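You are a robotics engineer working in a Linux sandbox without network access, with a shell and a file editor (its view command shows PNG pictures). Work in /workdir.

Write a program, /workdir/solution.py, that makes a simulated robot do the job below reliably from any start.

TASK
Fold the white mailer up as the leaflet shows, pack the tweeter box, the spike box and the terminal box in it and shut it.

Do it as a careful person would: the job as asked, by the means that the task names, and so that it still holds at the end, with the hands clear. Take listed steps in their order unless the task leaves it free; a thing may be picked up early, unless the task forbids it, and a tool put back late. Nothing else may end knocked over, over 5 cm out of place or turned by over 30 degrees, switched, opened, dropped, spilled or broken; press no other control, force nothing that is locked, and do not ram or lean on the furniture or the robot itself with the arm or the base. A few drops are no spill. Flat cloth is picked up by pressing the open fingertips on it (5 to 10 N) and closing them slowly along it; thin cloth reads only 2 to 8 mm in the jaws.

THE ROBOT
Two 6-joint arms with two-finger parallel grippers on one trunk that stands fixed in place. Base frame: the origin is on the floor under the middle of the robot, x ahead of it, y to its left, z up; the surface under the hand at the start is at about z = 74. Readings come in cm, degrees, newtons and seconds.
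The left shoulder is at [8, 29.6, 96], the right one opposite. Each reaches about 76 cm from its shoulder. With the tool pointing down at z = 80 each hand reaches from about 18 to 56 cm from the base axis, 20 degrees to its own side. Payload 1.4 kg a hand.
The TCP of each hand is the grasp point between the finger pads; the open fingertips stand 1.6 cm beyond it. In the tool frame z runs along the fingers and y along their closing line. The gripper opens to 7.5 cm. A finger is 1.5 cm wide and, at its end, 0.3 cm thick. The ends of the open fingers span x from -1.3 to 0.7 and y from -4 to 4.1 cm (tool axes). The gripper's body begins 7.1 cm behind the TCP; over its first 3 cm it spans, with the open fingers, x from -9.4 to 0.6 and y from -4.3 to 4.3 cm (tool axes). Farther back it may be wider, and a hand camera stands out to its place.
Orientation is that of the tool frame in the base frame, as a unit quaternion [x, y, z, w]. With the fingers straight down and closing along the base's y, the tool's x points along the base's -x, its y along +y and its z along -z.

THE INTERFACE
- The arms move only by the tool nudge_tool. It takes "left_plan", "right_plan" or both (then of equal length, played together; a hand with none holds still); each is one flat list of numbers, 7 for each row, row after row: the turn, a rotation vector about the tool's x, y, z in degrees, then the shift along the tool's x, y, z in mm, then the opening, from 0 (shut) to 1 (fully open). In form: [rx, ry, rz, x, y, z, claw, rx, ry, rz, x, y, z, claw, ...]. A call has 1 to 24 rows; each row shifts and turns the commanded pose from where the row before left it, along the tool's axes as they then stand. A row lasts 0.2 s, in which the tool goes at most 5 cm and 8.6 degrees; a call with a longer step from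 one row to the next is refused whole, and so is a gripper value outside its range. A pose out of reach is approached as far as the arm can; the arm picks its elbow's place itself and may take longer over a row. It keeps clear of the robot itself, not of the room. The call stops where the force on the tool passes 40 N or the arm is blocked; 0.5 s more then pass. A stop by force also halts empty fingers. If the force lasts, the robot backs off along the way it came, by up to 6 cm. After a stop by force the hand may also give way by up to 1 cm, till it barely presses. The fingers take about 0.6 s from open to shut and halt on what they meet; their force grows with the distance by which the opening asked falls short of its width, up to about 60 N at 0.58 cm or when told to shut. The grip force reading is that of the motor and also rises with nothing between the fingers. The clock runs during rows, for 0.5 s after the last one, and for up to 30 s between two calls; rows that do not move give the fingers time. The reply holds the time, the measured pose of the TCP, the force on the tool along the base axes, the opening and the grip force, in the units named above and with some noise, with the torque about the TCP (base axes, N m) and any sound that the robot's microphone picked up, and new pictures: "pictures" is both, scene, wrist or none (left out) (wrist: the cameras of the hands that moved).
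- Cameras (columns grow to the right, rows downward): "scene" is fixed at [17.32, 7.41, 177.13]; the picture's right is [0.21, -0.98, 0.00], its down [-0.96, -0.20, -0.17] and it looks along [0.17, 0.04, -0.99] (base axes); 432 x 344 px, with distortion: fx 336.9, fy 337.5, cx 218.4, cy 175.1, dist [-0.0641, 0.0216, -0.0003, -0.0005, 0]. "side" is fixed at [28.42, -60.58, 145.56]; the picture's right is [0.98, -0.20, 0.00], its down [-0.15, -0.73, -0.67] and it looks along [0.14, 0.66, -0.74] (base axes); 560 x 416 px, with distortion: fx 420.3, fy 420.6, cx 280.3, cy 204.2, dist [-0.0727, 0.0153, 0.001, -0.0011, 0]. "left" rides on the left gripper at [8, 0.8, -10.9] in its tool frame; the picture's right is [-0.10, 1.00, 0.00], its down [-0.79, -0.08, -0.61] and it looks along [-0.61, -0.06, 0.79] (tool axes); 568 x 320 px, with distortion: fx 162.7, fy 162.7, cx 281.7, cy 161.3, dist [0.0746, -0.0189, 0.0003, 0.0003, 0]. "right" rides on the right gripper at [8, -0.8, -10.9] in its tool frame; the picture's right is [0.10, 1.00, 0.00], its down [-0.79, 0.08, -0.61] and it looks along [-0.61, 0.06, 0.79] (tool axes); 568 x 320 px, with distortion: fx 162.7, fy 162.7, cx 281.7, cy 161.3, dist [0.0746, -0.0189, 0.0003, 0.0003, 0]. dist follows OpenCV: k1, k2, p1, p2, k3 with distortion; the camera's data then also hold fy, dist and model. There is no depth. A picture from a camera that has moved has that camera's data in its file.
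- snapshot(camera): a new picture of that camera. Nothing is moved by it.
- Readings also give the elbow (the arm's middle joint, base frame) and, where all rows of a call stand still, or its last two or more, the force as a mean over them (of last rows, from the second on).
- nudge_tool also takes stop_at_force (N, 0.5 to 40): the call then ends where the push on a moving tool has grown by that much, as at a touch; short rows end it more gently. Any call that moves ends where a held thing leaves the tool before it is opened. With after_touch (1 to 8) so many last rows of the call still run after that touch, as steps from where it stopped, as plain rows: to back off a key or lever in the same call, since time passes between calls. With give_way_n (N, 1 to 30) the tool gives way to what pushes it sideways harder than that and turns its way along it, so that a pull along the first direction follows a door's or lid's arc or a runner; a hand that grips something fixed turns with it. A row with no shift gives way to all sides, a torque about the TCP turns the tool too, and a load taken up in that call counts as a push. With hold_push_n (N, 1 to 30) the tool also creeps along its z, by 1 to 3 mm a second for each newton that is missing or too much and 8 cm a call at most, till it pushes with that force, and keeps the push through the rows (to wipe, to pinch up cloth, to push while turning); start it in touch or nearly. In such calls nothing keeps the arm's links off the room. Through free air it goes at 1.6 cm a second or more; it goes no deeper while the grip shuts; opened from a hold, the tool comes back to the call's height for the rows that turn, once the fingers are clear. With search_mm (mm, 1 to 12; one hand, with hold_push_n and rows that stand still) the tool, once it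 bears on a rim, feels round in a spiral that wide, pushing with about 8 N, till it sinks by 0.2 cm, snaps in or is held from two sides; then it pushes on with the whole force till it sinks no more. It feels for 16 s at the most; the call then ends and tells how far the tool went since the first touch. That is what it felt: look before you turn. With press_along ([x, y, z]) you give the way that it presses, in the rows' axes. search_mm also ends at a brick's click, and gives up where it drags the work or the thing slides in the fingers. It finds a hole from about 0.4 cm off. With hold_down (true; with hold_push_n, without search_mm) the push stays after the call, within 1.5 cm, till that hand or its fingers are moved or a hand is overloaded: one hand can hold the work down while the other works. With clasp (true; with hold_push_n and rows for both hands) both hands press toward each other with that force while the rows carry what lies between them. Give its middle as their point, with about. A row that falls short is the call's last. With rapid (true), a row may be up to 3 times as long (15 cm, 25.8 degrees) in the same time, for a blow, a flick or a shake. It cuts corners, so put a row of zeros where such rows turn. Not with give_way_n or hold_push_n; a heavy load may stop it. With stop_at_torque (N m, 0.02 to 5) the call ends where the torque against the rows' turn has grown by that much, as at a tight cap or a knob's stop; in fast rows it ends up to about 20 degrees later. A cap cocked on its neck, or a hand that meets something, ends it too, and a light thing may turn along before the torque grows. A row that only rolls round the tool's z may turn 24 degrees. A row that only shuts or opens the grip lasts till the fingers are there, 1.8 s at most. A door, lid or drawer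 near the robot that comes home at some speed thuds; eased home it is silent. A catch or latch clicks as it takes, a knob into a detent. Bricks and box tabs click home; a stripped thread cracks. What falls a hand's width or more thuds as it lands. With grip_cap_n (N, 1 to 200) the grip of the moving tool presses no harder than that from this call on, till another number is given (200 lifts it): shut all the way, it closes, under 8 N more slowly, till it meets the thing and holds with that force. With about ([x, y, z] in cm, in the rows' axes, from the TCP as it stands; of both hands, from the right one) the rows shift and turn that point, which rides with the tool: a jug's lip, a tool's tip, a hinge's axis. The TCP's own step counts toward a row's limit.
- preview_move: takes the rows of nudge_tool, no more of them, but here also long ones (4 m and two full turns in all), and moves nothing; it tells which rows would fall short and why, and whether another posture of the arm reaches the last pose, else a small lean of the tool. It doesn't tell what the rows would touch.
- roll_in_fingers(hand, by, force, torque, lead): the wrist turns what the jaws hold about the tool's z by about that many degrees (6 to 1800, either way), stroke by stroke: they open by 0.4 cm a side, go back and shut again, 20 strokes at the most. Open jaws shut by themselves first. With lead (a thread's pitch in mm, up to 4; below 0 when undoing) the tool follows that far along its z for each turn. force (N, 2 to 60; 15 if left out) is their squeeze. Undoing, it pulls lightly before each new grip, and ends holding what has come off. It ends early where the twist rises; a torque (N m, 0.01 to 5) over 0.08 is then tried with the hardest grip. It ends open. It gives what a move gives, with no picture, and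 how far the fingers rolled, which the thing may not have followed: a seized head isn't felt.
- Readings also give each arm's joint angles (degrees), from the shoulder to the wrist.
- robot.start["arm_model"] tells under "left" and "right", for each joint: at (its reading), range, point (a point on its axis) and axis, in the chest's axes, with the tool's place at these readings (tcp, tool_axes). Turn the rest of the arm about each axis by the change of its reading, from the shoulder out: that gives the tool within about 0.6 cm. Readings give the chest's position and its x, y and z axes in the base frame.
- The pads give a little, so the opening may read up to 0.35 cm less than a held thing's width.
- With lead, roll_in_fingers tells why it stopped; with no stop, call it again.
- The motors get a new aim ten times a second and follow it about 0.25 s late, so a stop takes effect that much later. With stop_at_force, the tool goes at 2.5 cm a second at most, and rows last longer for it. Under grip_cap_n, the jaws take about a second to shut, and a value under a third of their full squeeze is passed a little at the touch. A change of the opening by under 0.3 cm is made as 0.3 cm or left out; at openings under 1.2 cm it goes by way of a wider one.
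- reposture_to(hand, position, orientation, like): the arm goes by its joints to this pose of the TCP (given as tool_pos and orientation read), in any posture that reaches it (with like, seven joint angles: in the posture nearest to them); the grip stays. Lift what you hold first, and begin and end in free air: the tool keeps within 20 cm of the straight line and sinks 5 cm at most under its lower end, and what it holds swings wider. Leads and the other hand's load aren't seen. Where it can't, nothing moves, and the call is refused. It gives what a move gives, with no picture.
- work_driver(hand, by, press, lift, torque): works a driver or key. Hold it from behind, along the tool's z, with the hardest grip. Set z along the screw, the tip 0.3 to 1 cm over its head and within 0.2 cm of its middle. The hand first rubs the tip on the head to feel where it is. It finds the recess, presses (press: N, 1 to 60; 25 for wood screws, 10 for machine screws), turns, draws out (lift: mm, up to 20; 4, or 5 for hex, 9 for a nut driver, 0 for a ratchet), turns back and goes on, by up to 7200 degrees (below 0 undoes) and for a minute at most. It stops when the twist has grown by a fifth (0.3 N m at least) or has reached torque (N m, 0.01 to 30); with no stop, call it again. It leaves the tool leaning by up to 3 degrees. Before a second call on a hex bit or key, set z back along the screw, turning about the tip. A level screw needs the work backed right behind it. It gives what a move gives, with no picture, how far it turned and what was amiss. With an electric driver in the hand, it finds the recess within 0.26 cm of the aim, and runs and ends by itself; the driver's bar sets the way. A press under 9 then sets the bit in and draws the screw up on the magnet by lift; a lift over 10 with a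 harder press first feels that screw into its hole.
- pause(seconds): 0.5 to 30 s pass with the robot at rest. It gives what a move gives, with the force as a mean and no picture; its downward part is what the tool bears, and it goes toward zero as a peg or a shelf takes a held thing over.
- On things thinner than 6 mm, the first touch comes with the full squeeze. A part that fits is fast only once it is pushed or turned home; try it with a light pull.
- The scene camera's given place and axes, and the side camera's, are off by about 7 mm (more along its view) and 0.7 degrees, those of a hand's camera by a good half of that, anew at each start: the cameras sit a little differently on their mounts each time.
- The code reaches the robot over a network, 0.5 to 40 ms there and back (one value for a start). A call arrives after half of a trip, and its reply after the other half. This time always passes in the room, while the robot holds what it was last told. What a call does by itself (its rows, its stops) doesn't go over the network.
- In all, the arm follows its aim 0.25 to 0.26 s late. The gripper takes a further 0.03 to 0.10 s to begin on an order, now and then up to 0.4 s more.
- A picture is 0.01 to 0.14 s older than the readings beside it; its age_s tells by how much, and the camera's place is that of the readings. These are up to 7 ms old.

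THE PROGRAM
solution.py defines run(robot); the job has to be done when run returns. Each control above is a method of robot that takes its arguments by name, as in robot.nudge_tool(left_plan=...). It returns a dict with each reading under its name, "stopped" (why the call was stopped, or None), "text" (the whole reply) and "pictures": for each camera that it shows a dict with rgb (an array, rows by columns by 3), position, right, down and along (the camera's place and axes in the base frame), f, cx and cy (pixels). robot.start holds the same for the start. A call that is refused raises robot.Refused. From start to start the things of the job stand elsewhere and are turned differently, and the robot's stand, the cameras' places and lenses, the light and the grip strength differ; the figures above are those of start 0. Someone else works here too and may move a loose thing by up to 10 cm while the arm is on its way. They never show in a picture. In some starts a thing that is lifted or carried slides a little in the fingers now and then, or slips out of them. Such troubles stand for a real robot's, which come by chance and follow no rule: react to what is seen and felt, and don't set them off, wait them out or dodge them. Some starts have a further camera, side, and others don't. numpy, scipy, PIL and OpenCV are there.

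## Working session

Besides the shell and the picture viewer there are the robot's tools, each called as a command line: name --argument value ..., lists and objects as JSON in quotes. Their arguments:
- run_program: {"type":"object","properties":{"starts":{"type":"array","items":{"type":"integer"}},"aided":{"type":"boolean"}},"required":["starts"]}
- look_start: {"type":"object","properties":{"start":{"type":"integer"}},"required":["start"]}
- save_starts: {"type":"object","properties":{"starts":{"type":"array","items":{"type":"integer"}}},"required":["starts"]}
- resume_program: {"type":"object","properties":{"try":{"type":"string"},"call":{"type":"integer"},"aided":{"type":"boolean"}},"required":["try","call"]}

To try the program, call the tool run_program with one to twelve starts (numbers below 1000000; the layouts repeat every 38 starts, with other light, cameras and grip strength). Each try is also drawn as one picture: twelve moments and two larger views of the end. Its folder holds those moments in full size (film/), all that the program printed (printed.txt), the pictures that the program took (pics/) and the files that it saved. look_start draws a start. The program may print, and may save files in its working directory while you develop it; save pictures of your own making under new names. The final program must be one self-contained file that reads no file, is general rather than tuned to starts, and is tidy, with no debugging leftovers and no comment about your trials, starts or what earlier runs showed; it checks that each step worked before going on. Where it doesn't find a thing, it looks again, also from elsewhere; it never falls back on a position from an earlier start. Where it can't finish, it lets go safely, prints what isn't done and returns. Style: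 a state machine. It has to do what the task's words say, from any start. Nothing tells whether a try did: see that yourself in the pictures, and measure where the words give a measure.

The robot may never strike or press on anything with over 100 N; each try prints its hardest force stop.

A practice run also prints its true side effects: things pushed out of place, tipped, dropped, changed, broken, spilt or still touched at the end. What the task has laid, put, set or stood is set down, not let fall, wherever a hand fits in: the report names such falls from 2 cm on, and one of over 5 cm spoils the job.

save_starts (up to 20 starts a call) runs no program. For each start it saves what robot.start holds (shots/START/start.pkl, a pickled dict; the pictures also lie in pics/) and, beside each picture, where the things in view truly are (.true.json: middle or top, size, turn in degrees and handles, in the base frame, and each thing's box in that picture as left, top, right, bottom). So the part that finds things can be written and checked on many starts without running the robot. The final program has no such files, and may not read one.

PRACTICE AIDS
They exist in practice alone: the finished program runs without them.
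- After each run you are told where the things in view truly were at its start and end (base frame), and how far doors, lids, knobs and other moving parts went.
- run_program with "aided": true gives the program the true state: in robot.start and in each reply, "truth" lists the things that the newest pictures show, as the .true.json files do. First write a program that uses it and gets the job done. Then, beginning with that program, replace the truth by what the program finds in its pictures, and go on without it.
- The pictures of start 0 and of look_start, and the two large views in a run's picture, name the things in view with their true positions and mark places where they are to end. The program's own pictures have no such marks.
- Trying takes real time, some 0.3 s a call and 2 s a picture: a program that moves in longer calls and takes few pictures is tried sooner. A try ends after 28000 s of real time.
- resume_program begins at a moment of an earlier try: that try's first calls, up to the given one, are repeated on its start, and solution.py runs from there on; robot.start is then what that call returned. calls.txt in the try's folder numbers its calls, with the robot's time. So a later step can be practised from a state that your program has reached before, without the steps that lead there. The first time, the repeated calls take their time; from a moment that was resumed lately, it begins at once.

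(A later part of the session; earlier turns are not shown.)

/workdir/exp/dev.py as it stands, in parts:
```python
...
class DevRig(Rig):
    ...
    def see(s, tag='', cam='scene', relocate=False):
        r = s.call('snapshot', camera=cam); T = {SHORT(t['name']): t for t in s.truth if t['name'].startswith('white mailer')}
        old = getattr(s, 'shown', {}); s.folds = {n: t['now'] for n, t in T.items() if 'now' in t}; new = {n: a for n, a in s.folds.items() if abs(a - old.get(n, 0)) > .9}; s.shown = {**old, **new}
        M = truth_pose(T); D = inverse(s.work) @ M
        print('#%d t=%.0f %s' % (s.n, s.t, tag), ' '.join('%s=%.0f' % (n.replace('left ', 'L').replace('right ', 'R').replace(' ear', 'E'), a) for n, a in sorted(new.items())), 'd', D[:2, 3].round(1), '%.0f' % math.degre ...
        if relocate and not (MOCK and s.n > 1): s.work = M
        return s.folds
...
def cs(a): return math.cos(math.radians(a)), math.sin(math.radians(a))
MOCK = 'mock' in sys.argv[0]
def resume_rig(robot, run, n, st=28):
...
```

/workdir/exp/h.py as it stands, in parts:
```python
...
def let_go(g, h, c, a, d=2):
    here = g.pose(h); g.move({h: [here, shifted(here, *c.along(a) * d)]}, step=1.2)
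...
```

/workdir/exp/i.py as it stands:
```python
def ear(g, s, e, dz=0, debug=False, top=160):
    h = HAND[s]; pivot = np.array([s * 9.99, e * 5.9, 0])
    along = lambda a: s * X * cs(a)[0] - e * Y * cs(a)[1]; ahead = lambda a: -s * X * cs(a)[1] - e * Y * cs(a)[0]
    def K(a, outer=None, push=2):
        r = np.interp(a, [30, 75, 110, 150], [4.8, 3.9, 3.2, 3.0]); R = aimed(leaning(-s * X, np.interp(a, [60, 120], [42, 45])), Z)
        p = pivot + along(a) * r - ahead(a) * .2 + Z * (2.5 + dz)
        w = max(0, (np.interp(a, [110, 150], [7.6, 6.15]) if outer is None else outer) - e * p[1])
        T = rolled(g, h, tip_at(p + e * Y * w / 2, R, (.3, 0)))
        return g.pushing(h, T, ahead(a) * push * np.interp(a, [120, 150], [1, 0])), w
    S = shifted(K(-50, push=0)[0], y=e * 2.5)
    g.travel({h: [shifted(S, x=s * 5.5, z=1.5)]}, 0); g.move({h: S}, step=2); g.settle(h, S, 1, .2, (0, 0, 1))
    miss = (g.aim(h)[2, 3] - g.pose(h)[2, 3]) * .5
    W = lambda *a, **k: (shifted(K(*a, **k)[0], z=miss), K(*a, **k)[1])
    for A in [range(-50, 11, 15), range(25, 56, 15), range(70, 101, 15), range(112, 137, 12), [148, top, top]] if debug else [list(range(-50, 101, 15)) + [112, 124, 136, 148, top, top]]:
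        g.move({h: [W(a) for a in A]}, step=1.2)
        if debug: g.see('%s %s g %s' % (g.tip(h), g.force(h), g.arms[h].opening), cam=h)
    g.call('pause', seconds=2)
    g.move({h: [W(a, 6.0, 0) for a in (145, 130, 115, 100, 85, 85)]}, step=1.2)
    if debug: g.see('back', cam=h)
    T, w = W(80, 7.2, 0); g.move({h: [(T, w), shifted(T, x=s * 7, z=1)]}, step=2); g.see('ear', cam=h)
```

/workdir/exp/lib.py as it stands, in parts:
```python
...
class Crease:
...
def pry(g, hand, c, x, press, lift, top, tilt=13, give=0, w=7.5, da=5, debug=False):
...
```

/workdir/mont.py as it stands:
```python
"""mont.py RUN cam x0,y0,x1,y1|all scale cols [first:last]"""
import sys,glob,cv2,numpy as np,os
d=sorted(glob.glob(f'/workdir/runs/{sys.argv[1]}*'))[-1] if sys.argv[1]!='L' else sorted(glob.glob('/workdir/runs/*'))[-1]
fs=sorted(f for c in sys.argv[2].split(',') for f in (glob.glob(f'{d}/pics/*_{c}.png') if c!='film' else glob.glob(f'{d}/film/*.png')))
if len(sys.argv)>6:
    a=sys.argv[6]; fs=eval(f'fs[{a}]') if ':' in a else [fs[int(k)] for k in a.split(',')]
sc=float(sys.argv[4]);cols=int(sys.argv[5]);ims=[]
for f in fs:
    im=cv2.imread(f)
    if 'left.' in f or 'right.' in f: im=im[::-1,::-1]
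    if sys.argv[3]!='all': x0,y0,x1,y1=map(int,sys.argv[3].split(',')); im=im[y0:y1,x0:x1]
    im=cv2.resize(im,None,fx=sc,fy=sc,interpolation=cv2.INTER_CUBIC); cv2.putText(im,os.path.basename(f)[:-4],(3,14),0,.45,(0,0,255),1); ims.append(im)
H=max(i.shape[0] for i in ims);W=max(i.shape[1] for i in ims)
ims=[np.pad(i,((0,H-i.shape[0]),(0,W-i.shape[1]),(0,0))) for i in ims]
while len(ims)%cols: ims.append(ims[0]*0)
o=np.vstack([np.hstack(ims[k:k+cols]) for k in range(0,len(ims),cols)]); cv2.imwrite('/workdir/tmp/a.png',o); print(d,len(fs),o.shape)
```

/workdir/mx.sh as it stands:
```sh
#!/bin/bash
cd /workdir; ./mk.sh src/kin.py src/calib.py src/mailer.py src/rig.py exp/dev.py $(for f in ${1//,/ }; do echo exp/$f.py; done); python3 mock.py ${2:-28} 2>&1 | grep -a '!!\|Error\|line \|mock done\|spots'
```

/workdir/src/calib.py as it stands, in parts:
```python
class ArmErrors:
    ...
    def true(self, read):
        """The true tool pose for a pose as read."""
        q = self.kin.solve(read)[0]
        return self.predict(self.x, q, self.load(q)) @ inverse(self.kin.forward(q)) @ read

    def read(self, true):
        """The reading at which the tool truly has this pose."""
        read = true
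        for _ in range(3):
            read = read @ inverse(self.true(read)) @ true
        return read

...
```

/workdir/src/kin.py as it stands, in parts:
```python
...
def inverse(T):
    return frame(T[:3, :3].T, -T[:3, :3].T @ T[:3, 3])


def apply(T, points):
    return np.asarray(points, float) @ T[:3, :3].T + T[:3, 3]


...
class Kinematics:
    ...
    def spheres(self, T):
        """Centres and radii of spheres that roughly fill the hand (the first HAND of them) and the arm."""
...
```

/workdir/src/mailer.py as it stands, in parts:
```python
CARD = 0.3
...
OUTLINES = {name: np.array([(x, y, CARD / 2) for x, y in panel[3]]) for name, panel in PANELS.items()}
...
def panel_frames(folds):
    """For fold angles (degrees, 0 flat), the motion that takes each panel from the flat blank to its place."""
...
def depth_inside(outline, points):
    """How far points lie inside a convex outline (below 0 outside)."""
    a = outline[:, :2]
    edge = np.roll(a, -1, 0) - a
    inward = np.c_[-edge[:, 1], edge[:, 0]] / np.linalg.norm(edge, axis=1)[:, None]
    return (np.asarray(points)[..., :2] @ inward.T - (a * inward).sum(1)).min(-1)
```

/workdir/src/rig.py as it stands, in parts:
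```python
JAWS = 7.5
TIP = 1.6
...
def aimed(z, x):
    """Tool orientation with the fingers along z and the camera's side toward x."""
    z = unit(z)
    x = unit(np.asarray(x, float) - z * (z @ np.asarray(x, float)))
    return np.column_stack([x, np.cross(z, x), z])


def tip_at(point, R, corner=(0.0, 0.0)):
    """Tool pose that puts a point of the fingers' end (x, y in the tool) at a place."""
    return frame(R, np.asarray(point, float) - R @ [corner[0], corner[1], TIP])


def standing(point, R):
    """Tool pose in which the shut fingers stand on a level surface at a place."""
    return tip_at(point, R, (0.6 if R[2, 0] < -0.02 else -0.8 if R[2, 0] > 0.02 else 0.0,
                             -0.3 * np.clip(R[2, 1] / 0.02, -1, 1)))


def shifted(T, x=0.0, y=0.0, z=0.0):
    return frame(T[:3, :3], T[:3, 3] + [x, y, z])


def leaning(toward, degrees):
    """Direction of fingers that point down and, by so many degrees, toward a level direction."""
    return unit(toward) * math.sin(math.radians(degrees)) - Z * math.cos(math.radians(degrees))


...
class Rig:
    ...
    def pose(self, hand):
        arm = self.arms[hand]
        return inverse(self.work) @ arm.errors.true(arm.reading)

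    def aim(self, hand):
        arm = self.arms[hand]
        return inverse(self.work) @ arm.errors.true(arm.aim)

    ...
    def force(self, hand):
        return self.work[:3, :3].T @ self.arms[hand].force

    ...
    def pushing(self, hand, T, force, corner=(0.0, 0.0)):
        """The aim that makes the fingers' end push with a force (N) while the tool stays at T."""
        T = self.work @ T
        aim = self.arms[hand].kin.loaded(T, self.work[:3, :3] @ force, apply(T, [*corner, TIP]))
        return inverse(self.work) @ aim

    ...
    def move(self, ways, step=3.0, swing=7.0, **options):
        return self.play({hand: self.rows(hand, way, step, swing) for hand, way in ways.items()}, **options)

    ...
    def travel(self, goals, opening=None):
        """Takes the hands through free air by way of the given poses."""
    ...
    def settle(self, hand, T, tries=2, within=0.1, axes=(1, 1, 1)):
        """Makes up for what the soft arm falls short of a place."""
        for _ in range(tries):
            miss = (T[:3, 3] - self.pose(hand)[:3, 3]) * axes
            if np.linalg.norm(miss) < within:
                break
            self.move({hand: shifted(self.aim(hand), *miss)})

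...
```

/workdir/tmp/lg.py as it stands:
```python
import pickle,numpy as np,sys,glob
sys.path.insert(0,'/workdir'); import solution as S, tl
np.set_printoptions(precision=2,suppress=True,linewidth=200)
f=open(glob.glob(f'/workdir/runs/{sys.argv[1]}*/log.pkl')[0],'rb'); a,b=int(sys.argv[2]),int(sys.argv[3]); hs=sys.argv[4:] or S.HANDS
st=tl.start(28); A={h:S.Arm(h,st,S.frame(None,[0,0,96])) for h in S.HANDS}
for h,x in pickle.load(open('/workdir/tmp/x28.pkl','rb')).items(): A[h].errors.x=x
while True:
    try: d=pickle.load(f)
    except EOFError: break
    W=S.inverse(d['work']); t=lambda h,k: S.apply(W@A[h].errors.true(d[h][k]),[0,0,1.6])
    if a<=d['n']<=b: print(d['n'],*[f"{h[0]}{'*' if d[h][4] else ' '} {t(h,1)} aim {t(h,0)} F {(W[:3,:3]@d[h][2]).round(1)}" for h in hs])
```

```bash
cd /workdir; python3 tmp/lg.py 054 90 132 left; python3 mont.py 054 left 100,60,468,320 .9 4 0:12
```

```text
90 l* [-18.76 -12.28   3.81] aim [-18.65 -12.21   3.8 ] F [0.2 0.4 1.3]
91 l* [-13.41 -12.02   2.39] aim [-13.15 -12.21   2.3 ] F [-0.5 -0.4  1.4]
92 l* [-15.06  -6.02   2.59] aim [-15.01  -5.21   2.54] F [ 1.5 -1.8  0.1]
94 l* [-12.97  -4.68   2.71] aim [-12.56  -4.37   2.68] F [-0.6 -1.7  2.1]
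96 l* [-9.87 -4.95  2.53] aim [-9.43 -5.3   2.55] F [-0.9  0.6  0.8]
98 l* [-8.41 -5.25  2.35] aim [-8.01 -5.56  2.27] F [-1.4  1.2  1.4]
100 l* [-7.9  -5.35  2.3 ] aim [-7.45 -5.42  2.24] F [-1.5  0.9  0.8]
102 l  [-7.9  -5.35  2.3 ] aim [-7.45 -5.42  2.24] F [-2.8  0.3  1. ]
103 l* [-10.65  -4.71   2.1 ] aim [-10.73  -4.12   2.25] F [ 0.1 -0.1 -1.1]
105 l* [-18.19  -4.78   3.04] aim [-18.07  -4.7    3.25] F [ 1.5 -0.2  1. ]
107 l* [-18.92  12.19   4.35] aim [-18.65  12.21   3.8 ] F [ 1.2 -1.7  0.2]
108 l* [-13.31  12.5    3.02] aim [-13.15  12.21   2.3 ] F [-0.5  0.8  0.7]
109 l* [-13.28  12.37   2.22] aim [-13.15  12.21   1.59] F [ 0.5 -0.6  0.4]
110 l* [-14.86   5.43   1.47] aim [-14.73   5.25   1.72] F [ 0.5  3.  -1.6]
112 l* [-12.68   4.05   1.66] aim [-12.33   4.25   2.06] F [ 0.1  1.2 -2.1]
114 l* [-9.7   4.84  2.17] aim [-9.3   5.14  2.39] F [-0.2 -0.5 -0.1]
116 l* [-8.33  5.36  2.5 ] aim [-8.    5.5   2.22] F [-0.2 -1.2  0. ]
118 l* [-7.75  5.51  2.51] aim [-7.45  5.42  1.97] F [-0.4 -0.7  1.2]
120 l  [-7.73  5.51  2.51] aim [-7.45  5.42  1.97] F [-1.5 -0.2  1.6]
121 l* [-10.61   4.25   2.05] aim [-10.73   4.12   1.98] F [ 1.1  0.5 -0.4]
123 l* [-17.96   4.41   3.07] aim [-18.07   4.7    2.98] F [ 0.6 -0.3 -0.7]
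125 l* [-23.91  -0.34   7.64] aim [-23.71   0.     8.07] F [-0.7  0.7  0.1]
126 l* [-22.92   0.46   5.41] aim [-22.75   0.     4.89] F [ 0.1 -1.1  0.7]
127 l* [-22.86   0.27   2.42] aim [-22.75  -0.     1.89] F [-0.8 -0.3  0.4]
128 l* [-22.74   0.03   1.92] aim [-22.63  -0.25   1.37] F [ 0.3 -0.2 -0.1]
129 l* [-21.16  -0.01   0.84] aim [-17.42  -0.09   0.98] F [-9.   1.3  4.6]
130 l* [-19.92   0.65   4.96] aim [-15.     0.51   5.96] F [-12.4   2.5  -1.1]
131 l* [-21.7    0.53   5.79] aim [-21.56   0.65   6.1 ] F [ 0.8  1.  -0.9]
/workdir/runs/054_start28 12 (702, 1324, 3)
```

View /workdir/tmp/a.png

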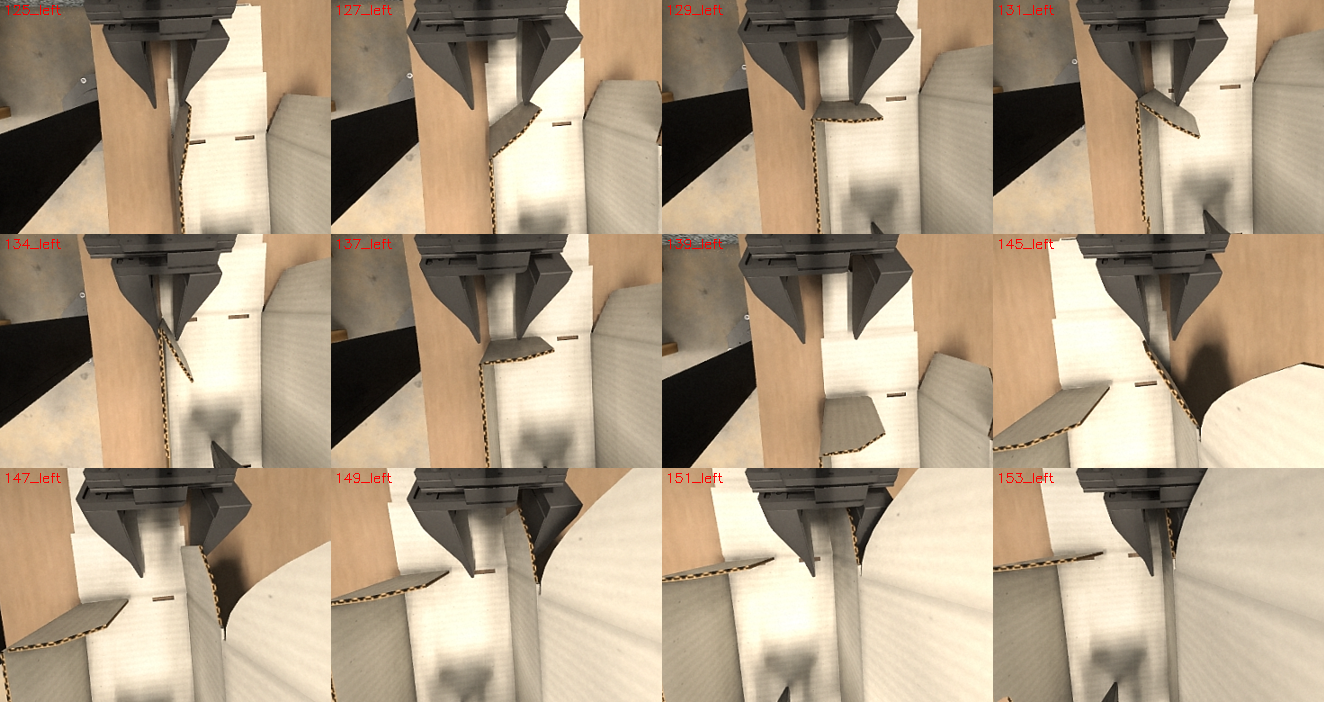

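```bash
cd /workdir; python3 - <<'E'
s=open('exp/i.py').read()
s=s.replace("[4.8, 3.9, 3.2, 3.0]","[4.0, 3.6, 3.2, 3.0]")
s=s.replace("; g.settle(h, S, 1, .2, (0, 0, 1))\n    miss = (g.aim(h)[2, 3] - g.pose(h)[2, 3]) * .5\n    W = lambda *a, **k: (shifted(K(*a, **k)[0], z=miss), K(*a, **k)[1])","\n    W = K")
s+='''
def finger(g, s, which, u, z, tilt, w, fu=0, fz=0, y=-2.5):
    R = aimed(leaning(-s * X, tilt), -Y); corner = (0, which * np.sign(R[:, 1] @ X) * s * w / 2)
    return g.pushing(HAND[s], tip_at([s * u, y, z], R, corner), np.array([s * fu, 0, fz]), corner), w
def finger_at(g, s, which):
    h = HAND[s]; T = g.pose(h); p = apply(T, [0, which * np.sign(T[:3, 1] @ X) * s * g.arms[h].opening / 2, TIP]); return np.array([p[0] * s, p[2]])
def side_lift(g, s, debug=True):
    h = HAND[s]; K = lambda *k: finger(g, s, 1, *k, y=-1)[0]; S = K(26.4, .05, 13, 7.5)
    g.travel({h: [shifted(S, z=8), shifted(S, z=4)]}, 7.5)
    g.move({h: shifted(S, z=1)}, step=1.5); g.settle(h, shifted(S, z=1), 1, .2)
    miss = g.aim(h)[:3, 3] - g.pose(h)[:3, 3]; miss[2] = min(0, miss[2])
    g.move({h: [shifted(S, *miss - Z * .5), shifted(K(24.7, .05, 13, 7.5, -8, -2), *miss)]}, step=.5)
    du, dz = (finger_at(g, s, 1) - [25.2, .05]) * (not MOCK); print('  in', du, dz, g.force(h))
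    O = lambda u, z, t, fu, fz: K(u + du, z + dz, t, 7.5, fu, fz)
    A = lambda a, r, t: O(10.33 + r * cs(a)[0], .15 + r * cs(a)[1], t, -1.3 * cs(a)[1], 1.3 * cs(a)[0])
    ways = [[O(25.2, .05, 13, -8, -1), O(25.2, .6, 13, -8, 1.2), O(25.05, 1.5, 16, -7, 1.5)], [O(24.85, 2.2, 28, -5, 1.2)], [O(24.6, 2.5, 40, -3, 1.2)], [O(23.5, 2.5, 52, -1.5, 1.2)], [A(13, 12, 58)], [A(a, 12, 58) for a in (25, 38, 50, 62)]]
    for way in ways if debug else [sum(ways, [])]:
        g.move({h: way}, step=.7 if way is not ways[-1] else 1.5)
        if debug: g.see('%s %s' % (finger_at(g, s, 1), g.force(h)), cam=h)
    g.move({h: [A(48, 12.5, 58), A(32, 13, 58), A(22, 17.5, 58)]}, step=2); g.see('rel', cam=h)
    return dz
def side_roll(g, s, dz=0, debug=True):
    h = HAND[s]; K = lambda u, z, *k: finger(g, s, -1, u, z + dz, *k)
    def A(cu, cz, a, r, t, w, f): return K(cu + r * cs(a)[0], cz + r * cs(a)[1], t, w, -f * cs(a)[1], f * cs(a)[0])
    def go(way, tag, step=1.5, cam=h):
        g.move({h: way}, step=step)
        if debug: g.see('%s is %s F %s g %s' % (tag, finger_at(g, s, -1), g.force(h), g.arms[h].opening), cam=cam)
    B = lambda *k: A(10.33, .15, *k); C = lambda *k: A(10.33, 7.45, *k)
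    D = lambda a, r, f: A(9.65, 7.45, a, r, 0, min(7.5, np.interp(a, [180, 215], [12, 10.3]) - 9.65 - r * cs(a)[0]), f)
    go([B(18, 17.5, 58, 0, 0), B(20, 14, 58, 0, 0), B(25, 11.2, 60, 0, 0)], 'under', 2)
    go([B(45, 11.2, 60, 0, .5), B(65, 11.2, 55, 2, 1), B(80, 11.2, 48, 5, 1), B(90, 11.2, 42, 7.5, 1.5)], 'up')
    go([C(105, 3.8, 38, 7.5, 3.5), C(125, 3.8, 30, 7.5, 3.5)], 'top', .8)
    go([C(150, 4, 18, 7.5, 2), C(175, 4.2, 8, 7.5, 2)], 'flat', .8, 'side')
    go([D(195, 3.8, 4), D(215, 3.8, 3)], 'over', .8)
    go([D(230, 4, 2), D(245, 4.2, 1)], 'down', .8, 'side')
    T = tip_at([s * 10, -2.5, 3 + dz], aimed(-Z, -Y)); go([(T, 1.3)], 'near', .8); go([(T, 0)] * 4, 'squeeze')
    go([3] * 3, 'open')
'''
open('exp/i.py','w').write(s)
E
cat > exp/i1.py <<'E'
def run(robot):
    g = resume_rig(robot, '054', 106)
    ear(g, -1, 1, debug=True)
    dz = side_lift(g, -1); side_roll(g, -1, dz)
E
./mx.sh lib,h,i,i1
```

```text
mock done 28 calls 41.59999999999999
```

resume_program --try "054_start28" --call 106 --aided true

```text
start 28: the program ran to its end; ended at 231 s after 53 calls; force stops 0; side effects: mailer is still touched; picture: runs/055_start28/film.png
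truly, at the start (base frame, cm): white mailer middle [35.5, 1.8, 74.1], turned -90.0 degrees; tweeter box middle [50.2, 34.7, 74.9], turned 11.0 degrees; white mailer inside top [35.9, 1.8, 74.3], turned -90.0 degrees; spike box middle [58.6, -23.6, 74.8], turned 80.0 degrees; terminal box middle [41.7, -29.9, 74.8], turned 43.0 degrees; white mailer left outer wall middle [35.4, 15.8, 74.1], turned to -0.0 degrees (shut 90.0, open 0.0); white mailer left front ear middle [26.0, 14.4, 74.1], turned to -0.0 degrees (shut 90.0, open 0.0); white mailer left wall top middle [35.4, 19.8, 74.1], turned to 0.0 degrees (shut 90.0, open 0.0); red lead middle [36.4, -63.0, 74.3]; white mailer front wall middle [25.9, 1.8, 74.1], turned to -0.0 degrees (shut 90.0, open 0.0); white mailer left back ear middle [44.8, 14.5, 74.1], turned to 0.0 degrees (shut 90.0, open 0.0); white mailer left inner wall middle [35.4, 23.7, 74.1], turned to 0.0 degrees (shut 90.0, open 0.0); white mailer back wall middle [45.0, 1.8, 74.1], turned to -0.0 degrees (shut 90.0, open 0.0); red plug middle [48.8, -60.6, 74.7], turned -90.0 degrees; red plug middle [48.8, -65.4, 74.7], turned -90.0 degrees; white mailer right front ear middle [26.1, -10.9, 74.1], turned to -0.0 degrees (shut 90.0, open 0.0)
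truly, at the end (base frame, cm): white mailer middle [36.6, -0.7, 74.1], turned -89.0 degrees; tweeter box middle [50.2, 34.7, 74.9], turned 11.0 degrees; white mailer inside top [37.0, -0.7, 74.3], turned -89.0 degrees; spike box middle [58.6, -23.6, 74.8], turned 80.0 degrees; terminal box middle [39.1, -31.9, 74.8], turned 67.0 degrees; white mailer left front ear middle [32.9, 9.3, 77.9], turned to 87.4 degrees (shut 90.0, open 0.0); white mailer left back ear middle [39.9, 9.6, 77.8], turned to 84.0 degrees (shut 90.0, open 0.0); white mailer left outer wall middle [36.5, 13.3, 74.2], turned to 0.0 degrees (shut 90.0, open 0.0); white mailer right outer wall middle [36.7, -14.7, 74.1], turned to 0.0 degrees (shut 90.0, open 0.0); white mailer front wall middle [30.3, -0.8, 77.8], turned to 84.2 degrees (shut 90.0, open 0.0); white mailer right front ear middle [30.1, -13.4, 77.6], turned to -7.1 degrees (shut 90.0, open 0.0); white mailer back wall middle [42.7, -0.7, 77.8], turned to 87.7 degrees (shut 90.0, open 0.0); white mailer left wall top middle [36.4, 17.3, 74.2], turned to -0.1 degrees (shut 90.0, open 0.0); white mailer right back ear middle [44.4, -12.7, 77.6], turned to -37.6 degrees (shut 90.0, open 0.0); white mailer right wall top middle [36.8, -18.7, 74.2], turned to 0.1 degrees (shut 90.0, open 0.0); white mailer left inner wall middle [36.4, 21.2, 74.2], turned to 0.0 degrees (shut 90.0, open 0.0)
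truly, parts that move: white mailer left outer wall turns from 90 (shut) to 0 (open) degrees: -0 at the start, -0 to 2.4 on the way, 0 at the end; white mailer left front ear turns from 90 (shut) to 0 (open) degrees: -0 at the start, -7.1 to 154.5 on the way, 87.4 at the end; white mailer left wall top turns from 90 (shut) to 0 (open) degrees: 0 at the start, -0.1 to 5.8 on the way, -0.1 at the end; white mailer front wall turns from 90 (shut) to 0 (open) degrees: -0 at the start, -0 to 88.4 on the way, 84.2 at the end; white mailer left back ear turns from 90 (shut) to 0 (open) degrees: 0 at the start, -29.2 to 149.8 on the way, 84 at the end; white mailer left inner wall turns from 90 (shut) to 0 (open) degrees: 0 at the start, 0 to 5.7 on the way, 0 at the end; white mailer back wall turns from 90 (shut) to 0 (open) degrees: -0 at the start, -0 to 89.3 on the way, 87.7 at the end; white mailer right front ear turns from 90 (shut) to 0 (open) degrees: -0 at the start, -7.1 to -0 on the way, -7.1 at the end
#110 t=187 [-13.96   5.58   1.77] [ 0.4  2.4 -0.7] g 2.21 back=86 front=84 LbackE=32 LfrontE=87 RbackE=-38 RfrontE=-7 d [-0.  0.] 0 
#112 t=189 [-12.54   4.51   1.93] [-1.2  1.7 -1.3] g 4.66 LbackE=62 d [-0.  0.] 0 
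#114 t=190 [-9.96  5.23  2.23] [-1.9  1.  -0.9] g 5.16 LbackE=95 d [-0.  0.] 0 
#116 t=191 [-8.56  5.27  2.39] [-1.3 -0.9  0.1] g 3.09 back=81 LbackE=123 d [-0.  0.] 0 
#118 t=192 [-8.21  5.5   2.38] [-2.2 -0.7  0.9] g 1.45 back=89 LbackE=150 d [-0.  0.] 0 
#121 t=197 back back=88 LbackE=88 d [-0.1 -0.1] 1 
#123 t=199 ear LbackE=84 d [-0.1 -0.1] 1 
  in -0.3358059548876504 -0.08262287392201469 [-8.4 -0.2  5. ]
#129 t=209 [24.84  1.42] [-5.6 -0.2 -0.3] Linner=3 Louter=2 Ltop=3 d [-0.1 -0.1] 1 
#131 t=210 [24.75  2.19] [-5.2 -0.2  0.4] Linner=6 Ltop=6 d [-0.1 -0.1] 1 
#133 t=211 [23.24  3.26] [-0.8  0.4  0.2] Linner=0 Louter=0 Ltop=-0 d [-0.1 -0.1] 1 
#135 t=212 [22.45  3.3 ] [ 1.3 -2.1  0.5]  d [-0.1 -0.1] 1 
#137 t=213 [21.48  3.35] [ 0.1 -1.1  1.7]  d [-0.1 -0.1] 1 
#139 t=215 [15.48 10.77] [-1.3  1.7 -0.3]  d [-0.1 -0.1] 1 
#141 t=217 rel lid=-19 d [-0.1 -0.1] 1 
#143 t=219 under is [20.8   4.54] F [-2.1  1.8 -0.4] g 0.0  d [-0.1 -0.1] 1 
#145 t=222 up is [10.23 11.47] F [-0.7  1.5 -1. ] g 7.5  d [-0.1 -0.1] 1 
#147 t=223 top is [ 7.93 10.09] F [-0.2  0.6 -0.6] g 7.5  d [-0.1 -0.1] 1 
#149 t=225 flat is [6.7  7.45] F [-1.6 -2.2 -0.1] g 7.5  d [-0.1 -0.1] 1 
#151 t=226 over is [8.05 4.77] F [ 0.5 -0.3 -0.1] g 3.8  d [-0.1 -0.1] 1 
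#153 t=227 down is [8.42 3.81] F [-1.1  0.4  1.2] g 2.46  d [-0.1 -0.1] 1 
#155 t=228 near is [9.26 3.28] F [ 0.  -0.2  1.1] g 1.27  d [-0.1 -0.1] 1 
#157 t=230 squeeze is [9.83 3.25] F [-0.1  0.5  2.2] g 0.2 LfrontE=91 d [-0.1 -0.1] 1 
#159 t=231 open is [8.42 3.24] F [-0.2 -0.6  0.2] g 3.0 LfrontE=87 d [-0.1 -0.1] 1
```

```bash
cd /workdir; cat >> exp/i.py <<'E'
def side_pry(g, s):
    h = HAND[s]; c = Crease((s * 17.3, -1), s * X, 7.9)
    g.travel({h: standing([s * 24, 0, 8], aimed(leaning(-s * X, 13), -Y))})
    dz, a = pry(g, h, c, -Y, 8, 1.9, 60, give=.2); let_go(g, h, c, a); g.see('rel', cam=h)
    return dz
def side_roll(g, s, dz=0, debug=True):
    h = HAND[s]; K = lambda u, z, *k: finger(g, s, -1, u, z + dz, *k)
    def A(cu, cz, a, r, t, w, f): return K(cu + r * cs(a)[0], cz + r * cs(a)[1], t, w, -f * cs(a)[1], f * cs(a)[0])
    def go(way, tag, step=1.5, cam=h):
        g.move({h: way}, step=step)
        if debug: g.see('%s is %s F %s g %s' % (tag, finger_at(g, s, -1), g.force(h), g.arms[h].opening), cam=cam)
    B = lambda *k: A(10.33, .15, *k); C = lambda *k: A(10.1, 7.9, *k)
    D = lambda a, r, f: A(9.8, 7.8, a, r, 0, min(7.5, np.interp(a, [180, 215], [12, 10.3]) - 9.8 - r * cs(a)[0]), f)
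    go([K(27.5, 4, 45, 0), K(27.3, 1.5, 55, 0), K(24.3, 1.5, 55, 0)], 'under', 1.5)
    go([B(20, 13.3, 56, 0, .5), B(45, 12.6, 60, 0, 1), B(65, 12.2, 55, 2, 1), B(80, 12, 48, 5, 1), B(92, 11.8, 42, 7.5, 1.5)], 'up')
    go([C(115, 3.8, 34, 7.5, 2), C(140, 3.8, 24, 7.5, 2)], 'top', .8)
    go([C(160, 3.8, 14, 7.5, 2), C(180, 3.8, 6, 7.5, 2)], 'flat', .8, 'side')
    go([D(200, 3.8, 2), D(218, 3.8, 2)], 'over', .8)
    go([D(232, 4, 2), D(245, 4.3, 1)], 'down', .8, 'side')
    T = tip_at([s * 10, -2.5, 3 + dz], aimed(-Z, -Y)); go([(T, 1.3)], 'near', .8); go([(T, 0)] * 4, 'squeeze')
    go([3] * 3, 'open')
E
cat > exp/i1.py <<'E'
def run(robot):
    g = resume_rig(robot, '055', 123)
    dz = side_pry(g, -1); side_roll(g, -1, dz)
E
./mx.sh lib,h,i,i1
```

```text
mock done 15 calls 28.300000000000004
```

resume_program --try "055_start28" --call 123 --aided true

```text
start 28: the program ran to its end; ended at 229 s after 26 calls; force stops 0; side effects: mailer is still touched; picture: runs/056_start28/film.png
truly, at the start (base frame, cm): white mailer middle [35.5, 1.8, 74.1], turned -90.0 degrees; tweeter box middle [50.2, 34.7, 74.9], turned 11.0 degrees; white mailer inside top [35.9, 1.8, 74.3], turned -90.0 degrees; spike box middle [58.6, -23.6, 74.8], turned 80.0 degrees; terminal box middle [41.7, -29.9, 74.8], turned 43.0 degrees; white mailer left outer wall middle [35.4, 15.8, 74.1], turned to -0.0 degrees (shut 90.0, open 0.0); white mailer left front ear middle [26.0, 14.4, 74.1], turned to -0.0 degrees (shut 90.0, open 0.0); white mailer left wall top middle [35.4, 19.8, 74.1], turned to 0.0 degrees (shut 90.0, open 0.0); red lead middle [36.4, -63.0, 74.3]; white mailer front wall middle [25.9, 1.8, 74.1], turned to -0.0 degrees (shut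 90.0, open 0.0); white mailer left back ear middle [44.8, 14.5, 74.1], turned to 0.0 degrees (shut 90.0, open 0.0); white mailer left inner wall middle [35.4, 23.7, 74.1], turned to 0.0 degrees (shut 90.0, open 0.0); white mailer back wall middle [45.0, 1.8, 74.1], turned to -0.0 degrees (shut 90.0, open 0.0); red plug middle [48.8, -60.6, 74.7], turned -90.0 degrees; red plug middle [48.8, -65.4, 74.7], turned -90.0 degrees; white mailer right front ear middle [26.1, -10.9, 74.1], turned to -0.0 degrees (shut 90.0, open 0.0)
truly, at the end (base frame, cm): white mailer middle [37.5, -1.2, 74.1], turned -95.0 degrees; tweeter box middle [50.2, 34.7, 74.9], turned 11.0 degrees; white mailer inside top [37.9, -1.2, 74.3], turned -95.0 degrees; spike box middle [58.6, -23.6, 74.8], turned 80.0 degrees; terminal box middle [39.1, -31.9, 74.8], turned 67.0 degrees; white mailer left front ear middle [34.8, 9.3, 77.9], turned to 85.8 degrees (shut 90.0, open 0.0); white mailer left outer wall middle [38.7, 12.8, 74.2], turned to 0.4 degrees (shut 90.0, open 0.0); white mailer right outer wall middle [36.2, -15.1, 74.2], turned to 0.1 degrees (shut 90.0, open 0.0); white mailer left back ear middle [42.2, 8.7, 78.0], turned to 83.9 degrees (shut 90.0, open 0.0); white mailer front wall middle [31.2, -0.6, 77.8], turned to 84.5 degrees (shut 90.0, open 0.0); white mailer right front ear middle [29.8, -13.2, 77.6], turned to -7.1 degrees (shut 90.0, open 0.0); white mailer back wall middle [43.9, -1.7, 77.8], turned to 80.6 degrees (shut 90.0, open 0.0); white mailer left wall top middle [39.0, 16.7, 74.2], turned to -0.5 degrees (shut 90.0, open 0.0); white mailer right back ear middle [44.4, -14.0, 77.4], turned to -35.2 degrees (shut 90.0, open 0.0); white mailer right wall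 top middle [35.9, -19.1, 74.2], turned to 0.1 degrees (shut 90.0, open 0.0); white mailer left inner wall middle [39.4, 20.6, 74.2], turned to -0.4 degrees (shut 90.0, open 0.0)
truly, parts that move: white mailer left outer wall turns from 90 (shut) to 0 (open) degrees: -0 at the start, -0 to 0.5 on the way, 0.4 at the end; white mailer left front ear turns from 90 (shut) to 0 (open) degrees: -0 at the start, -0 to 87.4 on the way, 85.8 at the end; white mailer left wall top turns from 90 (shut) to 0 (open) degrees: 0 at the start, -0.5 to 0 on the way, -0.5 at the end; white mailer front wall turns from 90 (shut) to 0 (open) degrees: -0 at the start, -0 to 84.5 on the way, 84.5 at the end; white mailer left back ear turns from 90 (shut) to 0 (open) degrees: 0 at the start, -29.2 to 149.8 on the way, 83.9 at the end; white mailer left inner wall turns from 90 (shut) to 0 (open) degrees: 0 at the start, -0.4 to 0 on the way, -0.4 at the end; white mailer back wall turns from 90 (shut) to 0 (open) degrees: -0 at the start, -0 to 89.3 on the way, 80.6 at the end; white mailer right front ear turns from 90 (shut) to 0 (open) degrees: -0 at the start, -7.1 to -0 on the way, -7.1 at the end
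  in [ 0.39 -0.04 -0.07] [-10.1  -1.3   3.4]
  pried 84.2 r 6.07 [-0.7 -0.4 -0.2]
#131 t=212 rel back=81 front=84 LbackE=84 LfrontE=87 RbackE=-35 RfrontE=-7 d [0.4 0.8] -5 
#133 t=216 under is [24.52  1.12] F [-1.   1.2 -1.8] g 0.0  d [0.4 0.8] -5 
#135 t=220 up is [ 9.87 11.97] F [ 0.5  1.8 -0.9] g 7.5  d [0.4 0.8] -5 
#137 t=221 top is [ 7.05 10.44] F [-0.4 -1.6  0.7] g 7.5 Lwing=9 d [0.4 0.8] -5 
#139 t=223 flat is [6.83 7.46] F [-1.9 -1.8  0.1] g 7.5  d [0.4 0.8] -5 
#141 t=224 over is [7.78 5.38] F [-0.7 -0.5  0.8] g 3.5  d [0.4 0.8] -5 
#143 t=225 down is [8.5  4.23] F [-0.4 -0.7  0. ] g 2.3  d [0.4 0.8] -5 
#145 t=226 near is [9.2  3.48] F [ 0.5 -0.6  0. ] g 1.3  d [0.4 0.8] -5 
#147 t=228 squeeze is [9.92 3.47] F [-0.6  1.   1.3] g 0.21 LfrontE=86 d [0.4 0.8] -5 
#149 t=229 open is [8.52 3.35] F [-0.1 -0.1  0.7] g 3.01  d [0.4 0.8] -5
```

```bash
cd /workdir; python3 tmp/lg.py 056 123 131; sed -i 's/dz, a = pry(g, h, c, -Y, 8, 1.9, 60, give=.2)/dz, a = pry(g, h, c, -Y, 8, 1.9, 60, give=.2, debug=True)/' exp/i.py; cat > exp/i1.py <<'E'
def run(robot):
    g = resume_rig(robot, '055', 123)
    dz = side_pry(g, -1)
E
./mx.sh lib,h,i,i1
```

```text
124 l* [-23.86  -0.39   7.76] aim [-23.71   0.     8.07] F [-0.4  0.6  0. ] r  [ 5.68 -1.12  0.5 ] aim [ 8.07 -5.22 -3.95] F [ 2.7  0.1 19.7]
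125 l* [-22.99  -0.79   5.4 ] aim [-22.75  -1.     4.89] F [0.8 0.4 0.7] r  [ 5.68 -1.12  0.5 ] aim [ 8.07 -5.22 -3.95] F [ 1.9  0.3 20. ]
126 l* [-22.92  -0.75   2.3 ] aim [-22.75  -1.     1.89] F [0.5 0.  0.9] r  [ 5.68 -1.12  0.5 ] aim [ 8.07 -5.22 -3.95] F [ 1.9  0.5 19.1]
127 l* [-22.73  -1.02   1.85] aim [-22.57  -1.22   1.49] F [-0.7  0.5  0.8] r  [ 5.68 -1.12  0.5 ] aim [ 8.07 -5.22 -3.95] F [ 2.8  0.5 19.5]
128 l* [-21.15  -1.07   0.8 ] aim [-17.43  -0.97   1.19] F [-10.1  -1.3   3.4] r  [ 5.69 -1.12  0.5 ] aim [ 8.07 -5.22 -3.95] F [ 1.5 -0.6 19.8]
129 l* [-13.82  -0.68   6.68] aim [-13.74  -0.48   6.52] F [-0.7 -0.4 -0.2] r  [ 6.   -0.92  0.51] aim [ 8.07 -5.22 -3.95] F [ 1.8  0.5 19.2]
130 l* [-13.98  -1.     8.31] aim [-14.03  -0.68   8.67] F [ 0.2  0.3 -0.9] r  [ 6.   -0.92  0.51] aim [ 8.07 -5.22 -3.95] F [ 1.9  0.3 19.2]
mock done 18 calls 18.799999999999994
```

resume_program --try "055_start28" --call 123 --aided true

```text
start 28: the program ran to its end; ended at 220 s after 33 calls; force stops 0; side effects: mailer is still touched; picture: runs/057_start28/film.png
truly, at the start (base frame, cm): white mailer middle [35.5, 1.8, 74.1], turned -90.0 degrees; tweeter box middle [50.2, 34.7, 74.9], turned 11.0 degrees; white mailer inside top [35.9, 1.8, 74.3], turned -90.0 degrees; spike box middle [58.6, -23.6, 74.8], turned 80.0 degrees; terminal box middle [41.7, -29.9, 74.8], turned 43.0 degrees; white mailer left outer wall middle [35.4, 15.8, 74.1], turned to -0.0 degrees (shut 90.0, open 0.0); white mailer left front ear middle [26.0, 14.4, 74.1], turned to -0.0 degrees (shut 90.0, open 0.0); white mailer left wall top middle [35.4, 19.8, 74.1], turned to 0.0 degrees (shut 90.0, open 0.0); red lead middle [36.4, -63.0, 74.3];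 white mailer front wall middle [25.9, 1.8, 74.1], turned to -0.0 degrees (shut 90.0, open 0.0); white mailer left back ear middle [44.8, 14.5, 74.1], turned to 0.0 degrees (shut 90.0, open 0.0); white mailer left inner wall middle [35.4, 23.7, 74.1], turned to 0.0 degrees (shut 90.0, open 0.0); white mailer back wall middle [45.0, 1.8, 74.1], turned to -0.0 degrees (shut 90.0, open 0.0); red plug middle [48.8, -60.6, 74.7], turned -90.0 degrees; red plug middle [48.8, -65.4, 74.7], turned -90.0 degrees; white mailer right front ear middle [26.1, -10.9, 74.1], turned to -0.0 degrees (shut 90.0, open 0.0)
truly, at the end (base frame, cm): white mailer middle [37.5, -1.2, 74.1], turned -95.0 degrees; tweeter box middle [50.2, 34.7, 74.9], turned 11.0 degrees; white mailer inside top [37.9, -1.3, 74.3], turned -95.0 degrees; spike box middle [58.6, -23.6, 74.8], turned 80.0 degrees; terminal box middle [39.1, -31.9, 74.8], turned 67.0 degrees; white mailer left front ear middle [34.7, 9.2, 77.9], turned to 87.3 degrees (shut 90.0, open 0.0); white mailer right outer wall middle [36.3, -15.2, 74.2], turned to 0.3 degrees (shut 90.0, open 0.0); white mailer front wall middle [31.2, -0.7, 77.8], turned to 84.1 degrees (shut 90.0, open 0.0); white mailer right front ear middle [29.8, -13.2, 77.6], turned to -7.1 degrees (shut 90.0, open 0.0); white mailer back wall middle [43.8, -1.8, 77.8], turned to 82.6 degrees (shut 90.0, open 0.0); white mailer left back ear middle [42.1, 8.7, 78.0], turned to 83.9 degrees (shut 90.0, open 0.0); white mailer left outer wall middle [38.7, 12.7, 74.2], turned to 0.3 degrees (shut 90.0, open 0.0); white mailer right back ear middle [44.4, -14.0, 77.4], turned to -37.6 degrees (shut 90.0, open 0.0); white mailer left wall top middle [39.0, 16.7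, 74.2], turned to -0.3 degrees (shut 90.0, open 0.0); white mailer right wall top middle [35.9, -19.1, 74.2], turned to 0.1 degrees (shut 90.0, open 0.0); white mailer left inner wall middle [39.4, 20.6, 74.2], turned to -0.3 degrees (shut 90.0, open 0.0)
truly, parts that move: white mailer left outer wall turns from 90 (shut) to 0 (open) degrees: -0 at the start, -0 to 2.1 on the way, 0.3 at the end; white mailer left front ear turns from 90 (shut) to 0 (open) degrees: -0 at the start, -0 to 87.3 on the way, 87.3 at the end; white mailer left wall top turns from 90 (shut) to 0 (open) degrees: 0 at the start, -0.3 to 14.1 on the way, -0.3 at the end; white mailer front wall turns from 90 (shut) to 0 (open) degrees: -0 at the start, -0 to 84.1 on the way, 84.1 at the end; white mailer left back ear turns from 90 (shut) to 0 (open) degrees: 0 at the start, 0 to 84 on the way, 83.9 at the end; white mailer left inner wall turns from 90 (shut) to 0 (open) degrees: 0 at the start, -0.3 to 13.9 on the way, -0.3 at the end; white mailer back wall turns from 90 (shut) to 0 (open) degrees: -0 at the start, -0 to 87.7 on the way, 82.6 at the end; white mailer right front ear turns from 90 (shut) to 0 (open) degrees: -0 at the start, -7.1 to -0 on the way, -7.1 at the end
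  in [ 0.37 -0.06 -0.06] [-9.5 -0.6  4.6]
#130 t=209 angle -0.6 r 7.95 [-7.1 -1.2  0.7] back=88 front=84 LbackE=84 LfrontE=87 RbackE=-38 RfrontE=-7 d [-0.1 -0.1] 1 
#132 t=210 angle 2.9 r 7.89 [-9.  -0.2 -1.1] Louter=2 d [-0.1 -0.1] 1 
#134 t=210 angle 8.4 r 7.93 [-8.8  0.2 -0.9] Linner=2 Ltop=3 d [-0.1 -0.1] 1 
#136 t=211 angle 14.0 r 7.90 [-8.5  0.5  0.9] Linner=8 Louter=-0 Ltop=8 d [-0.1 -0.1] 1 
#138 t=212 angle 19.3 r 7.88 [-9.3 -0.5  0.1] Linner=11 Ltop=10 d [-0.1 -0.1] 1 
#140 t=213 angle 24.1 r 7.88 [-8.1 -0.6  0.5] Linner=14 Ltop=13 d [-0.1 -0.1] 1 
#142 t=214 angle 26.6 r 7.87 [-9.   1.1 -0.5] back=85 Ltop=14 d [-0.1 -0.1] 1 
#144 t=214 angle 28.5 r 7.96 [-11.    0.1  -1.2] Louter=1 d [-0.  -0.1] 1 
#146 t=215 angle 40.4 r 6.52 [-6.5 -0.4  0.6] back=84 Linner=-0 Ltop=-0 d [0.4 0.8] -5 
#148 t=216 angle 65.3 r 5.25 [ 0.1  0.6 -0.2] back=83 d [0.4 0.8] -5 
#150 t=217 angle 73.2 r 5.36 [-0.2  0.7 -1.2]  d [0.4 0.8] -5 
#152 t=218 angle 78.8 r 5.69 [-1.2 -0.  -0.6]  d [0.4 0.8] -5 
#154 t=218 angle 83.5 r 6.11 [-2.4 -2.   0.4]  d [0.4 0.8] -5 
  pried 83.5 r 6.11 [-2.4 -2.   0.4]
#156 t=220 rel  d [0.4 0.8] -5
```

```bash
cd /workdir; cat >> exp/dev.py <<'E'
def hand_points(w, hand):
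    P, tag = [], []
    for d in np.arange(0, 7.2, .7):
        for x in np.linspace(np.interp(d, [0, 5.3, 7.1], [-.8, -6, -8.3]), .5, 2 + int(d)):
            for t in (0, .5, 1):
                for sg in (-1, 1): P.append((x, sg * (w / 2 + t * min(.3 + .6 * d, 3)), TIP - d)); tag.append('tip' if d < 1.5 else 'finger')
    def box(name, *r):
        for p in np.stack(np.meshgrid(*[np.linspace(a, b, int((b - a) / 1.1) + 2) for a, b in r]), -1).reshape(-1, 3): P.append(p); tag.append(name)
    cy = .8 if hand == 'left' else -.8
    box('plate', (-9.4, .6), (-4.5, 4.5), (-8.5, -6.5)); box('body', (-7.4, -1.4), (-3, 3), (-15, -9)); box('cam', (6.3, 10.3), (cy - 2.1, cy + 2.1), (-13.5, -9.8)); box('stalk', (-1, 6), (cy - .5, cy + .5), (-12.3, -11.3))
    return np.array(P, float), np.array(tag)
NOFF = MOCK and len(sys.argv) > 2
if NOFF: DevRig.pushing = lambda s, h, T, *a, **k: T
DevRig.folds_now = {}; DevRig.skip = ()
def expect(g, skip=(), **folds):
    g.folds_now = {**g.folds_now, **{k.replace('_', ' '): v for k, v in folds.items()}}; g.skip = skip
def scan(g, plans):
    F = panel_frames(g.folds_now); bad = {}
    for h, plan in plans.items():
        for k, (A, claw) in enumerate(plan):
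            T = inverse(g.work) @ g.arms[h].errors.true(A); P, tag = hand_points(claw * JAWS, h); c, r = g.arms[h].kin.spheres(g.work @ T); c = apply(inverse(g.work), c[13:]); r = r[13:]
            P = np.vstack([apply(T, P), c]); tag = np.r_[tag, ['arm'] * len(c)]; rad = np.r_[np.zeros(len(P) - len(c)), r]; m = tag != 'tip'; P, tag, rad = P[m], tag[m], rad[m]
            for n in list(F) + ['table']:
                if any(w in n for w in g.skip): continue
                if n == 'table': d = P[:, 2] - rad
                else: p = apply(inverse(F[n]), P); d = np.hypot(np.maximum(0, -depth_inside(OUTLINES[n], p)), p[:, 2] - CARD / 2) - rad - CARD / 2
                i = d.argmin()
                if d[i] < (.6 if n != 'base' and n != 'table' else .3) and d[i] < bad.get((h, n), (9,))[0]: bad[h, n] = (d[i], tag[i], k)
    if bad: print('  !! near call', g.n + 1, '; '.join('%s %s-%s %.1f row %d' % (h[0], v[1], n, v[0], v[2]) for (h, n), v in bad.items()))
_play = DevRig.play
def _scan_play(s, plans, **o):
    if NOFF: scan(s, plans)
    return _play(s, plans, **o)
DevRig.play = _scan_play
E
cat > mx.sh <<'E'
#!/bin/bash
cd /workdir; ./mk.sh src/kin.py src/calib.py src/mailer.py src/rig.py exp/dev.py $(for f in ${1//,/ }; do echo exp/$f.py; done); (python3 mock.py ${2:-28} noff 2>&1 | grep -a '!! near') & python3 mock.py ${2:-28} 2>&1 | grep -a '!!\|Error\|line \|mock done\|spots'; wait
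E
python3 - <<'E'
s=open('/workdir/exp/i.py').read()
s=s.replace("dz, a = pry(g, h, c, -Y, 8, 1.9, 60, give=.2, debug=True)","dz, a = pry(g, h, c, -Y, 8, 1.9, 55, tilt=15, give=.1, w=4)").replace("Crease((s * 17.3, -1)","Crease((s * 17.3, -2.5)").replace("standing([s * 24, 0, 8]","standing([s * 24, -2.5, 8]")
open('/workdir/exp/i.py','w').write(s)
E
cat > exp/i1.py <<'E'
def run(robot):
    g = resume_rig(robot, '055', 123)
    expect(g, ('outer', 'top', 'inner'), front=85, back=88, lid=-17, left_front_ear=88, left_back_ear=88)
    dz = side_pry(g, -1); side_roll(g, -1, dz)
E
./mx.sh lib,h,i,i1
```

```text
mock done 15 calls 27.900000000000006
  !! near call 139 l arm-tuck 0.4 row 4; l finger-left front ear 0.4 row 4
  !! near call 141 l arm-tuck -0.2 row 3; l finger-left front ear 0.0 row 2; l finger-left back ear 0.3 row 3; l arm-lid 0.6 row 3
  !! near call 143 l arm-lid -0.1 row 1; l arm-tuck -0.5 row 1; l finger-left front ear 0.2 row 0; l finger-left back ear 0.3 row 0; l arm-left wing 0.1 row 1
  !! near call 145 l arm-lid -0.1 row 0; l arm-tuck -0.5 row 0; l finger-left front ear -0.0 row 0; l finger-left back ear 0.0 row 0; l arm-left wing 0.1 row 0
  !! near call 147 l arm-lid -0.1 row 0; l arm-tuck -0.5 row 0; l arm-left wing 0.1 row 0
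```

```bash
cd /workdir; sed -i 's/R = aimed(leaning(-s \* X, tilt), -Y); corner = (0, which/R = turn(X, 8) @ aimed(leaning(-s * X, tilt), -Y); corner = (0, which/; s/T = tip_at(\[s \* 10, -2.5, 3 + dz\], aimed(-Z, -Y))/T = tip_at([s * 10, -2.5, 3 + dz], turn(X, 8) @ aimed(-Z, -Y))/' exp/i.py; ./mx.sh lib,h,i,i1
```

```text
mock done 15 calls 27.700000000000006
  !! near call 139 l finger-left front ear 0.3 row 4
  !! near call 141 l finger-left front ear 0.0 row 2
  !! near call 143 l finger-left front ear 0.2 row 0; l finger-left back ear 0.5 row 1
  !! near call 145 l finger-left front ear -0.1 row 0; l finger-left back ear 0.4 row 1
```

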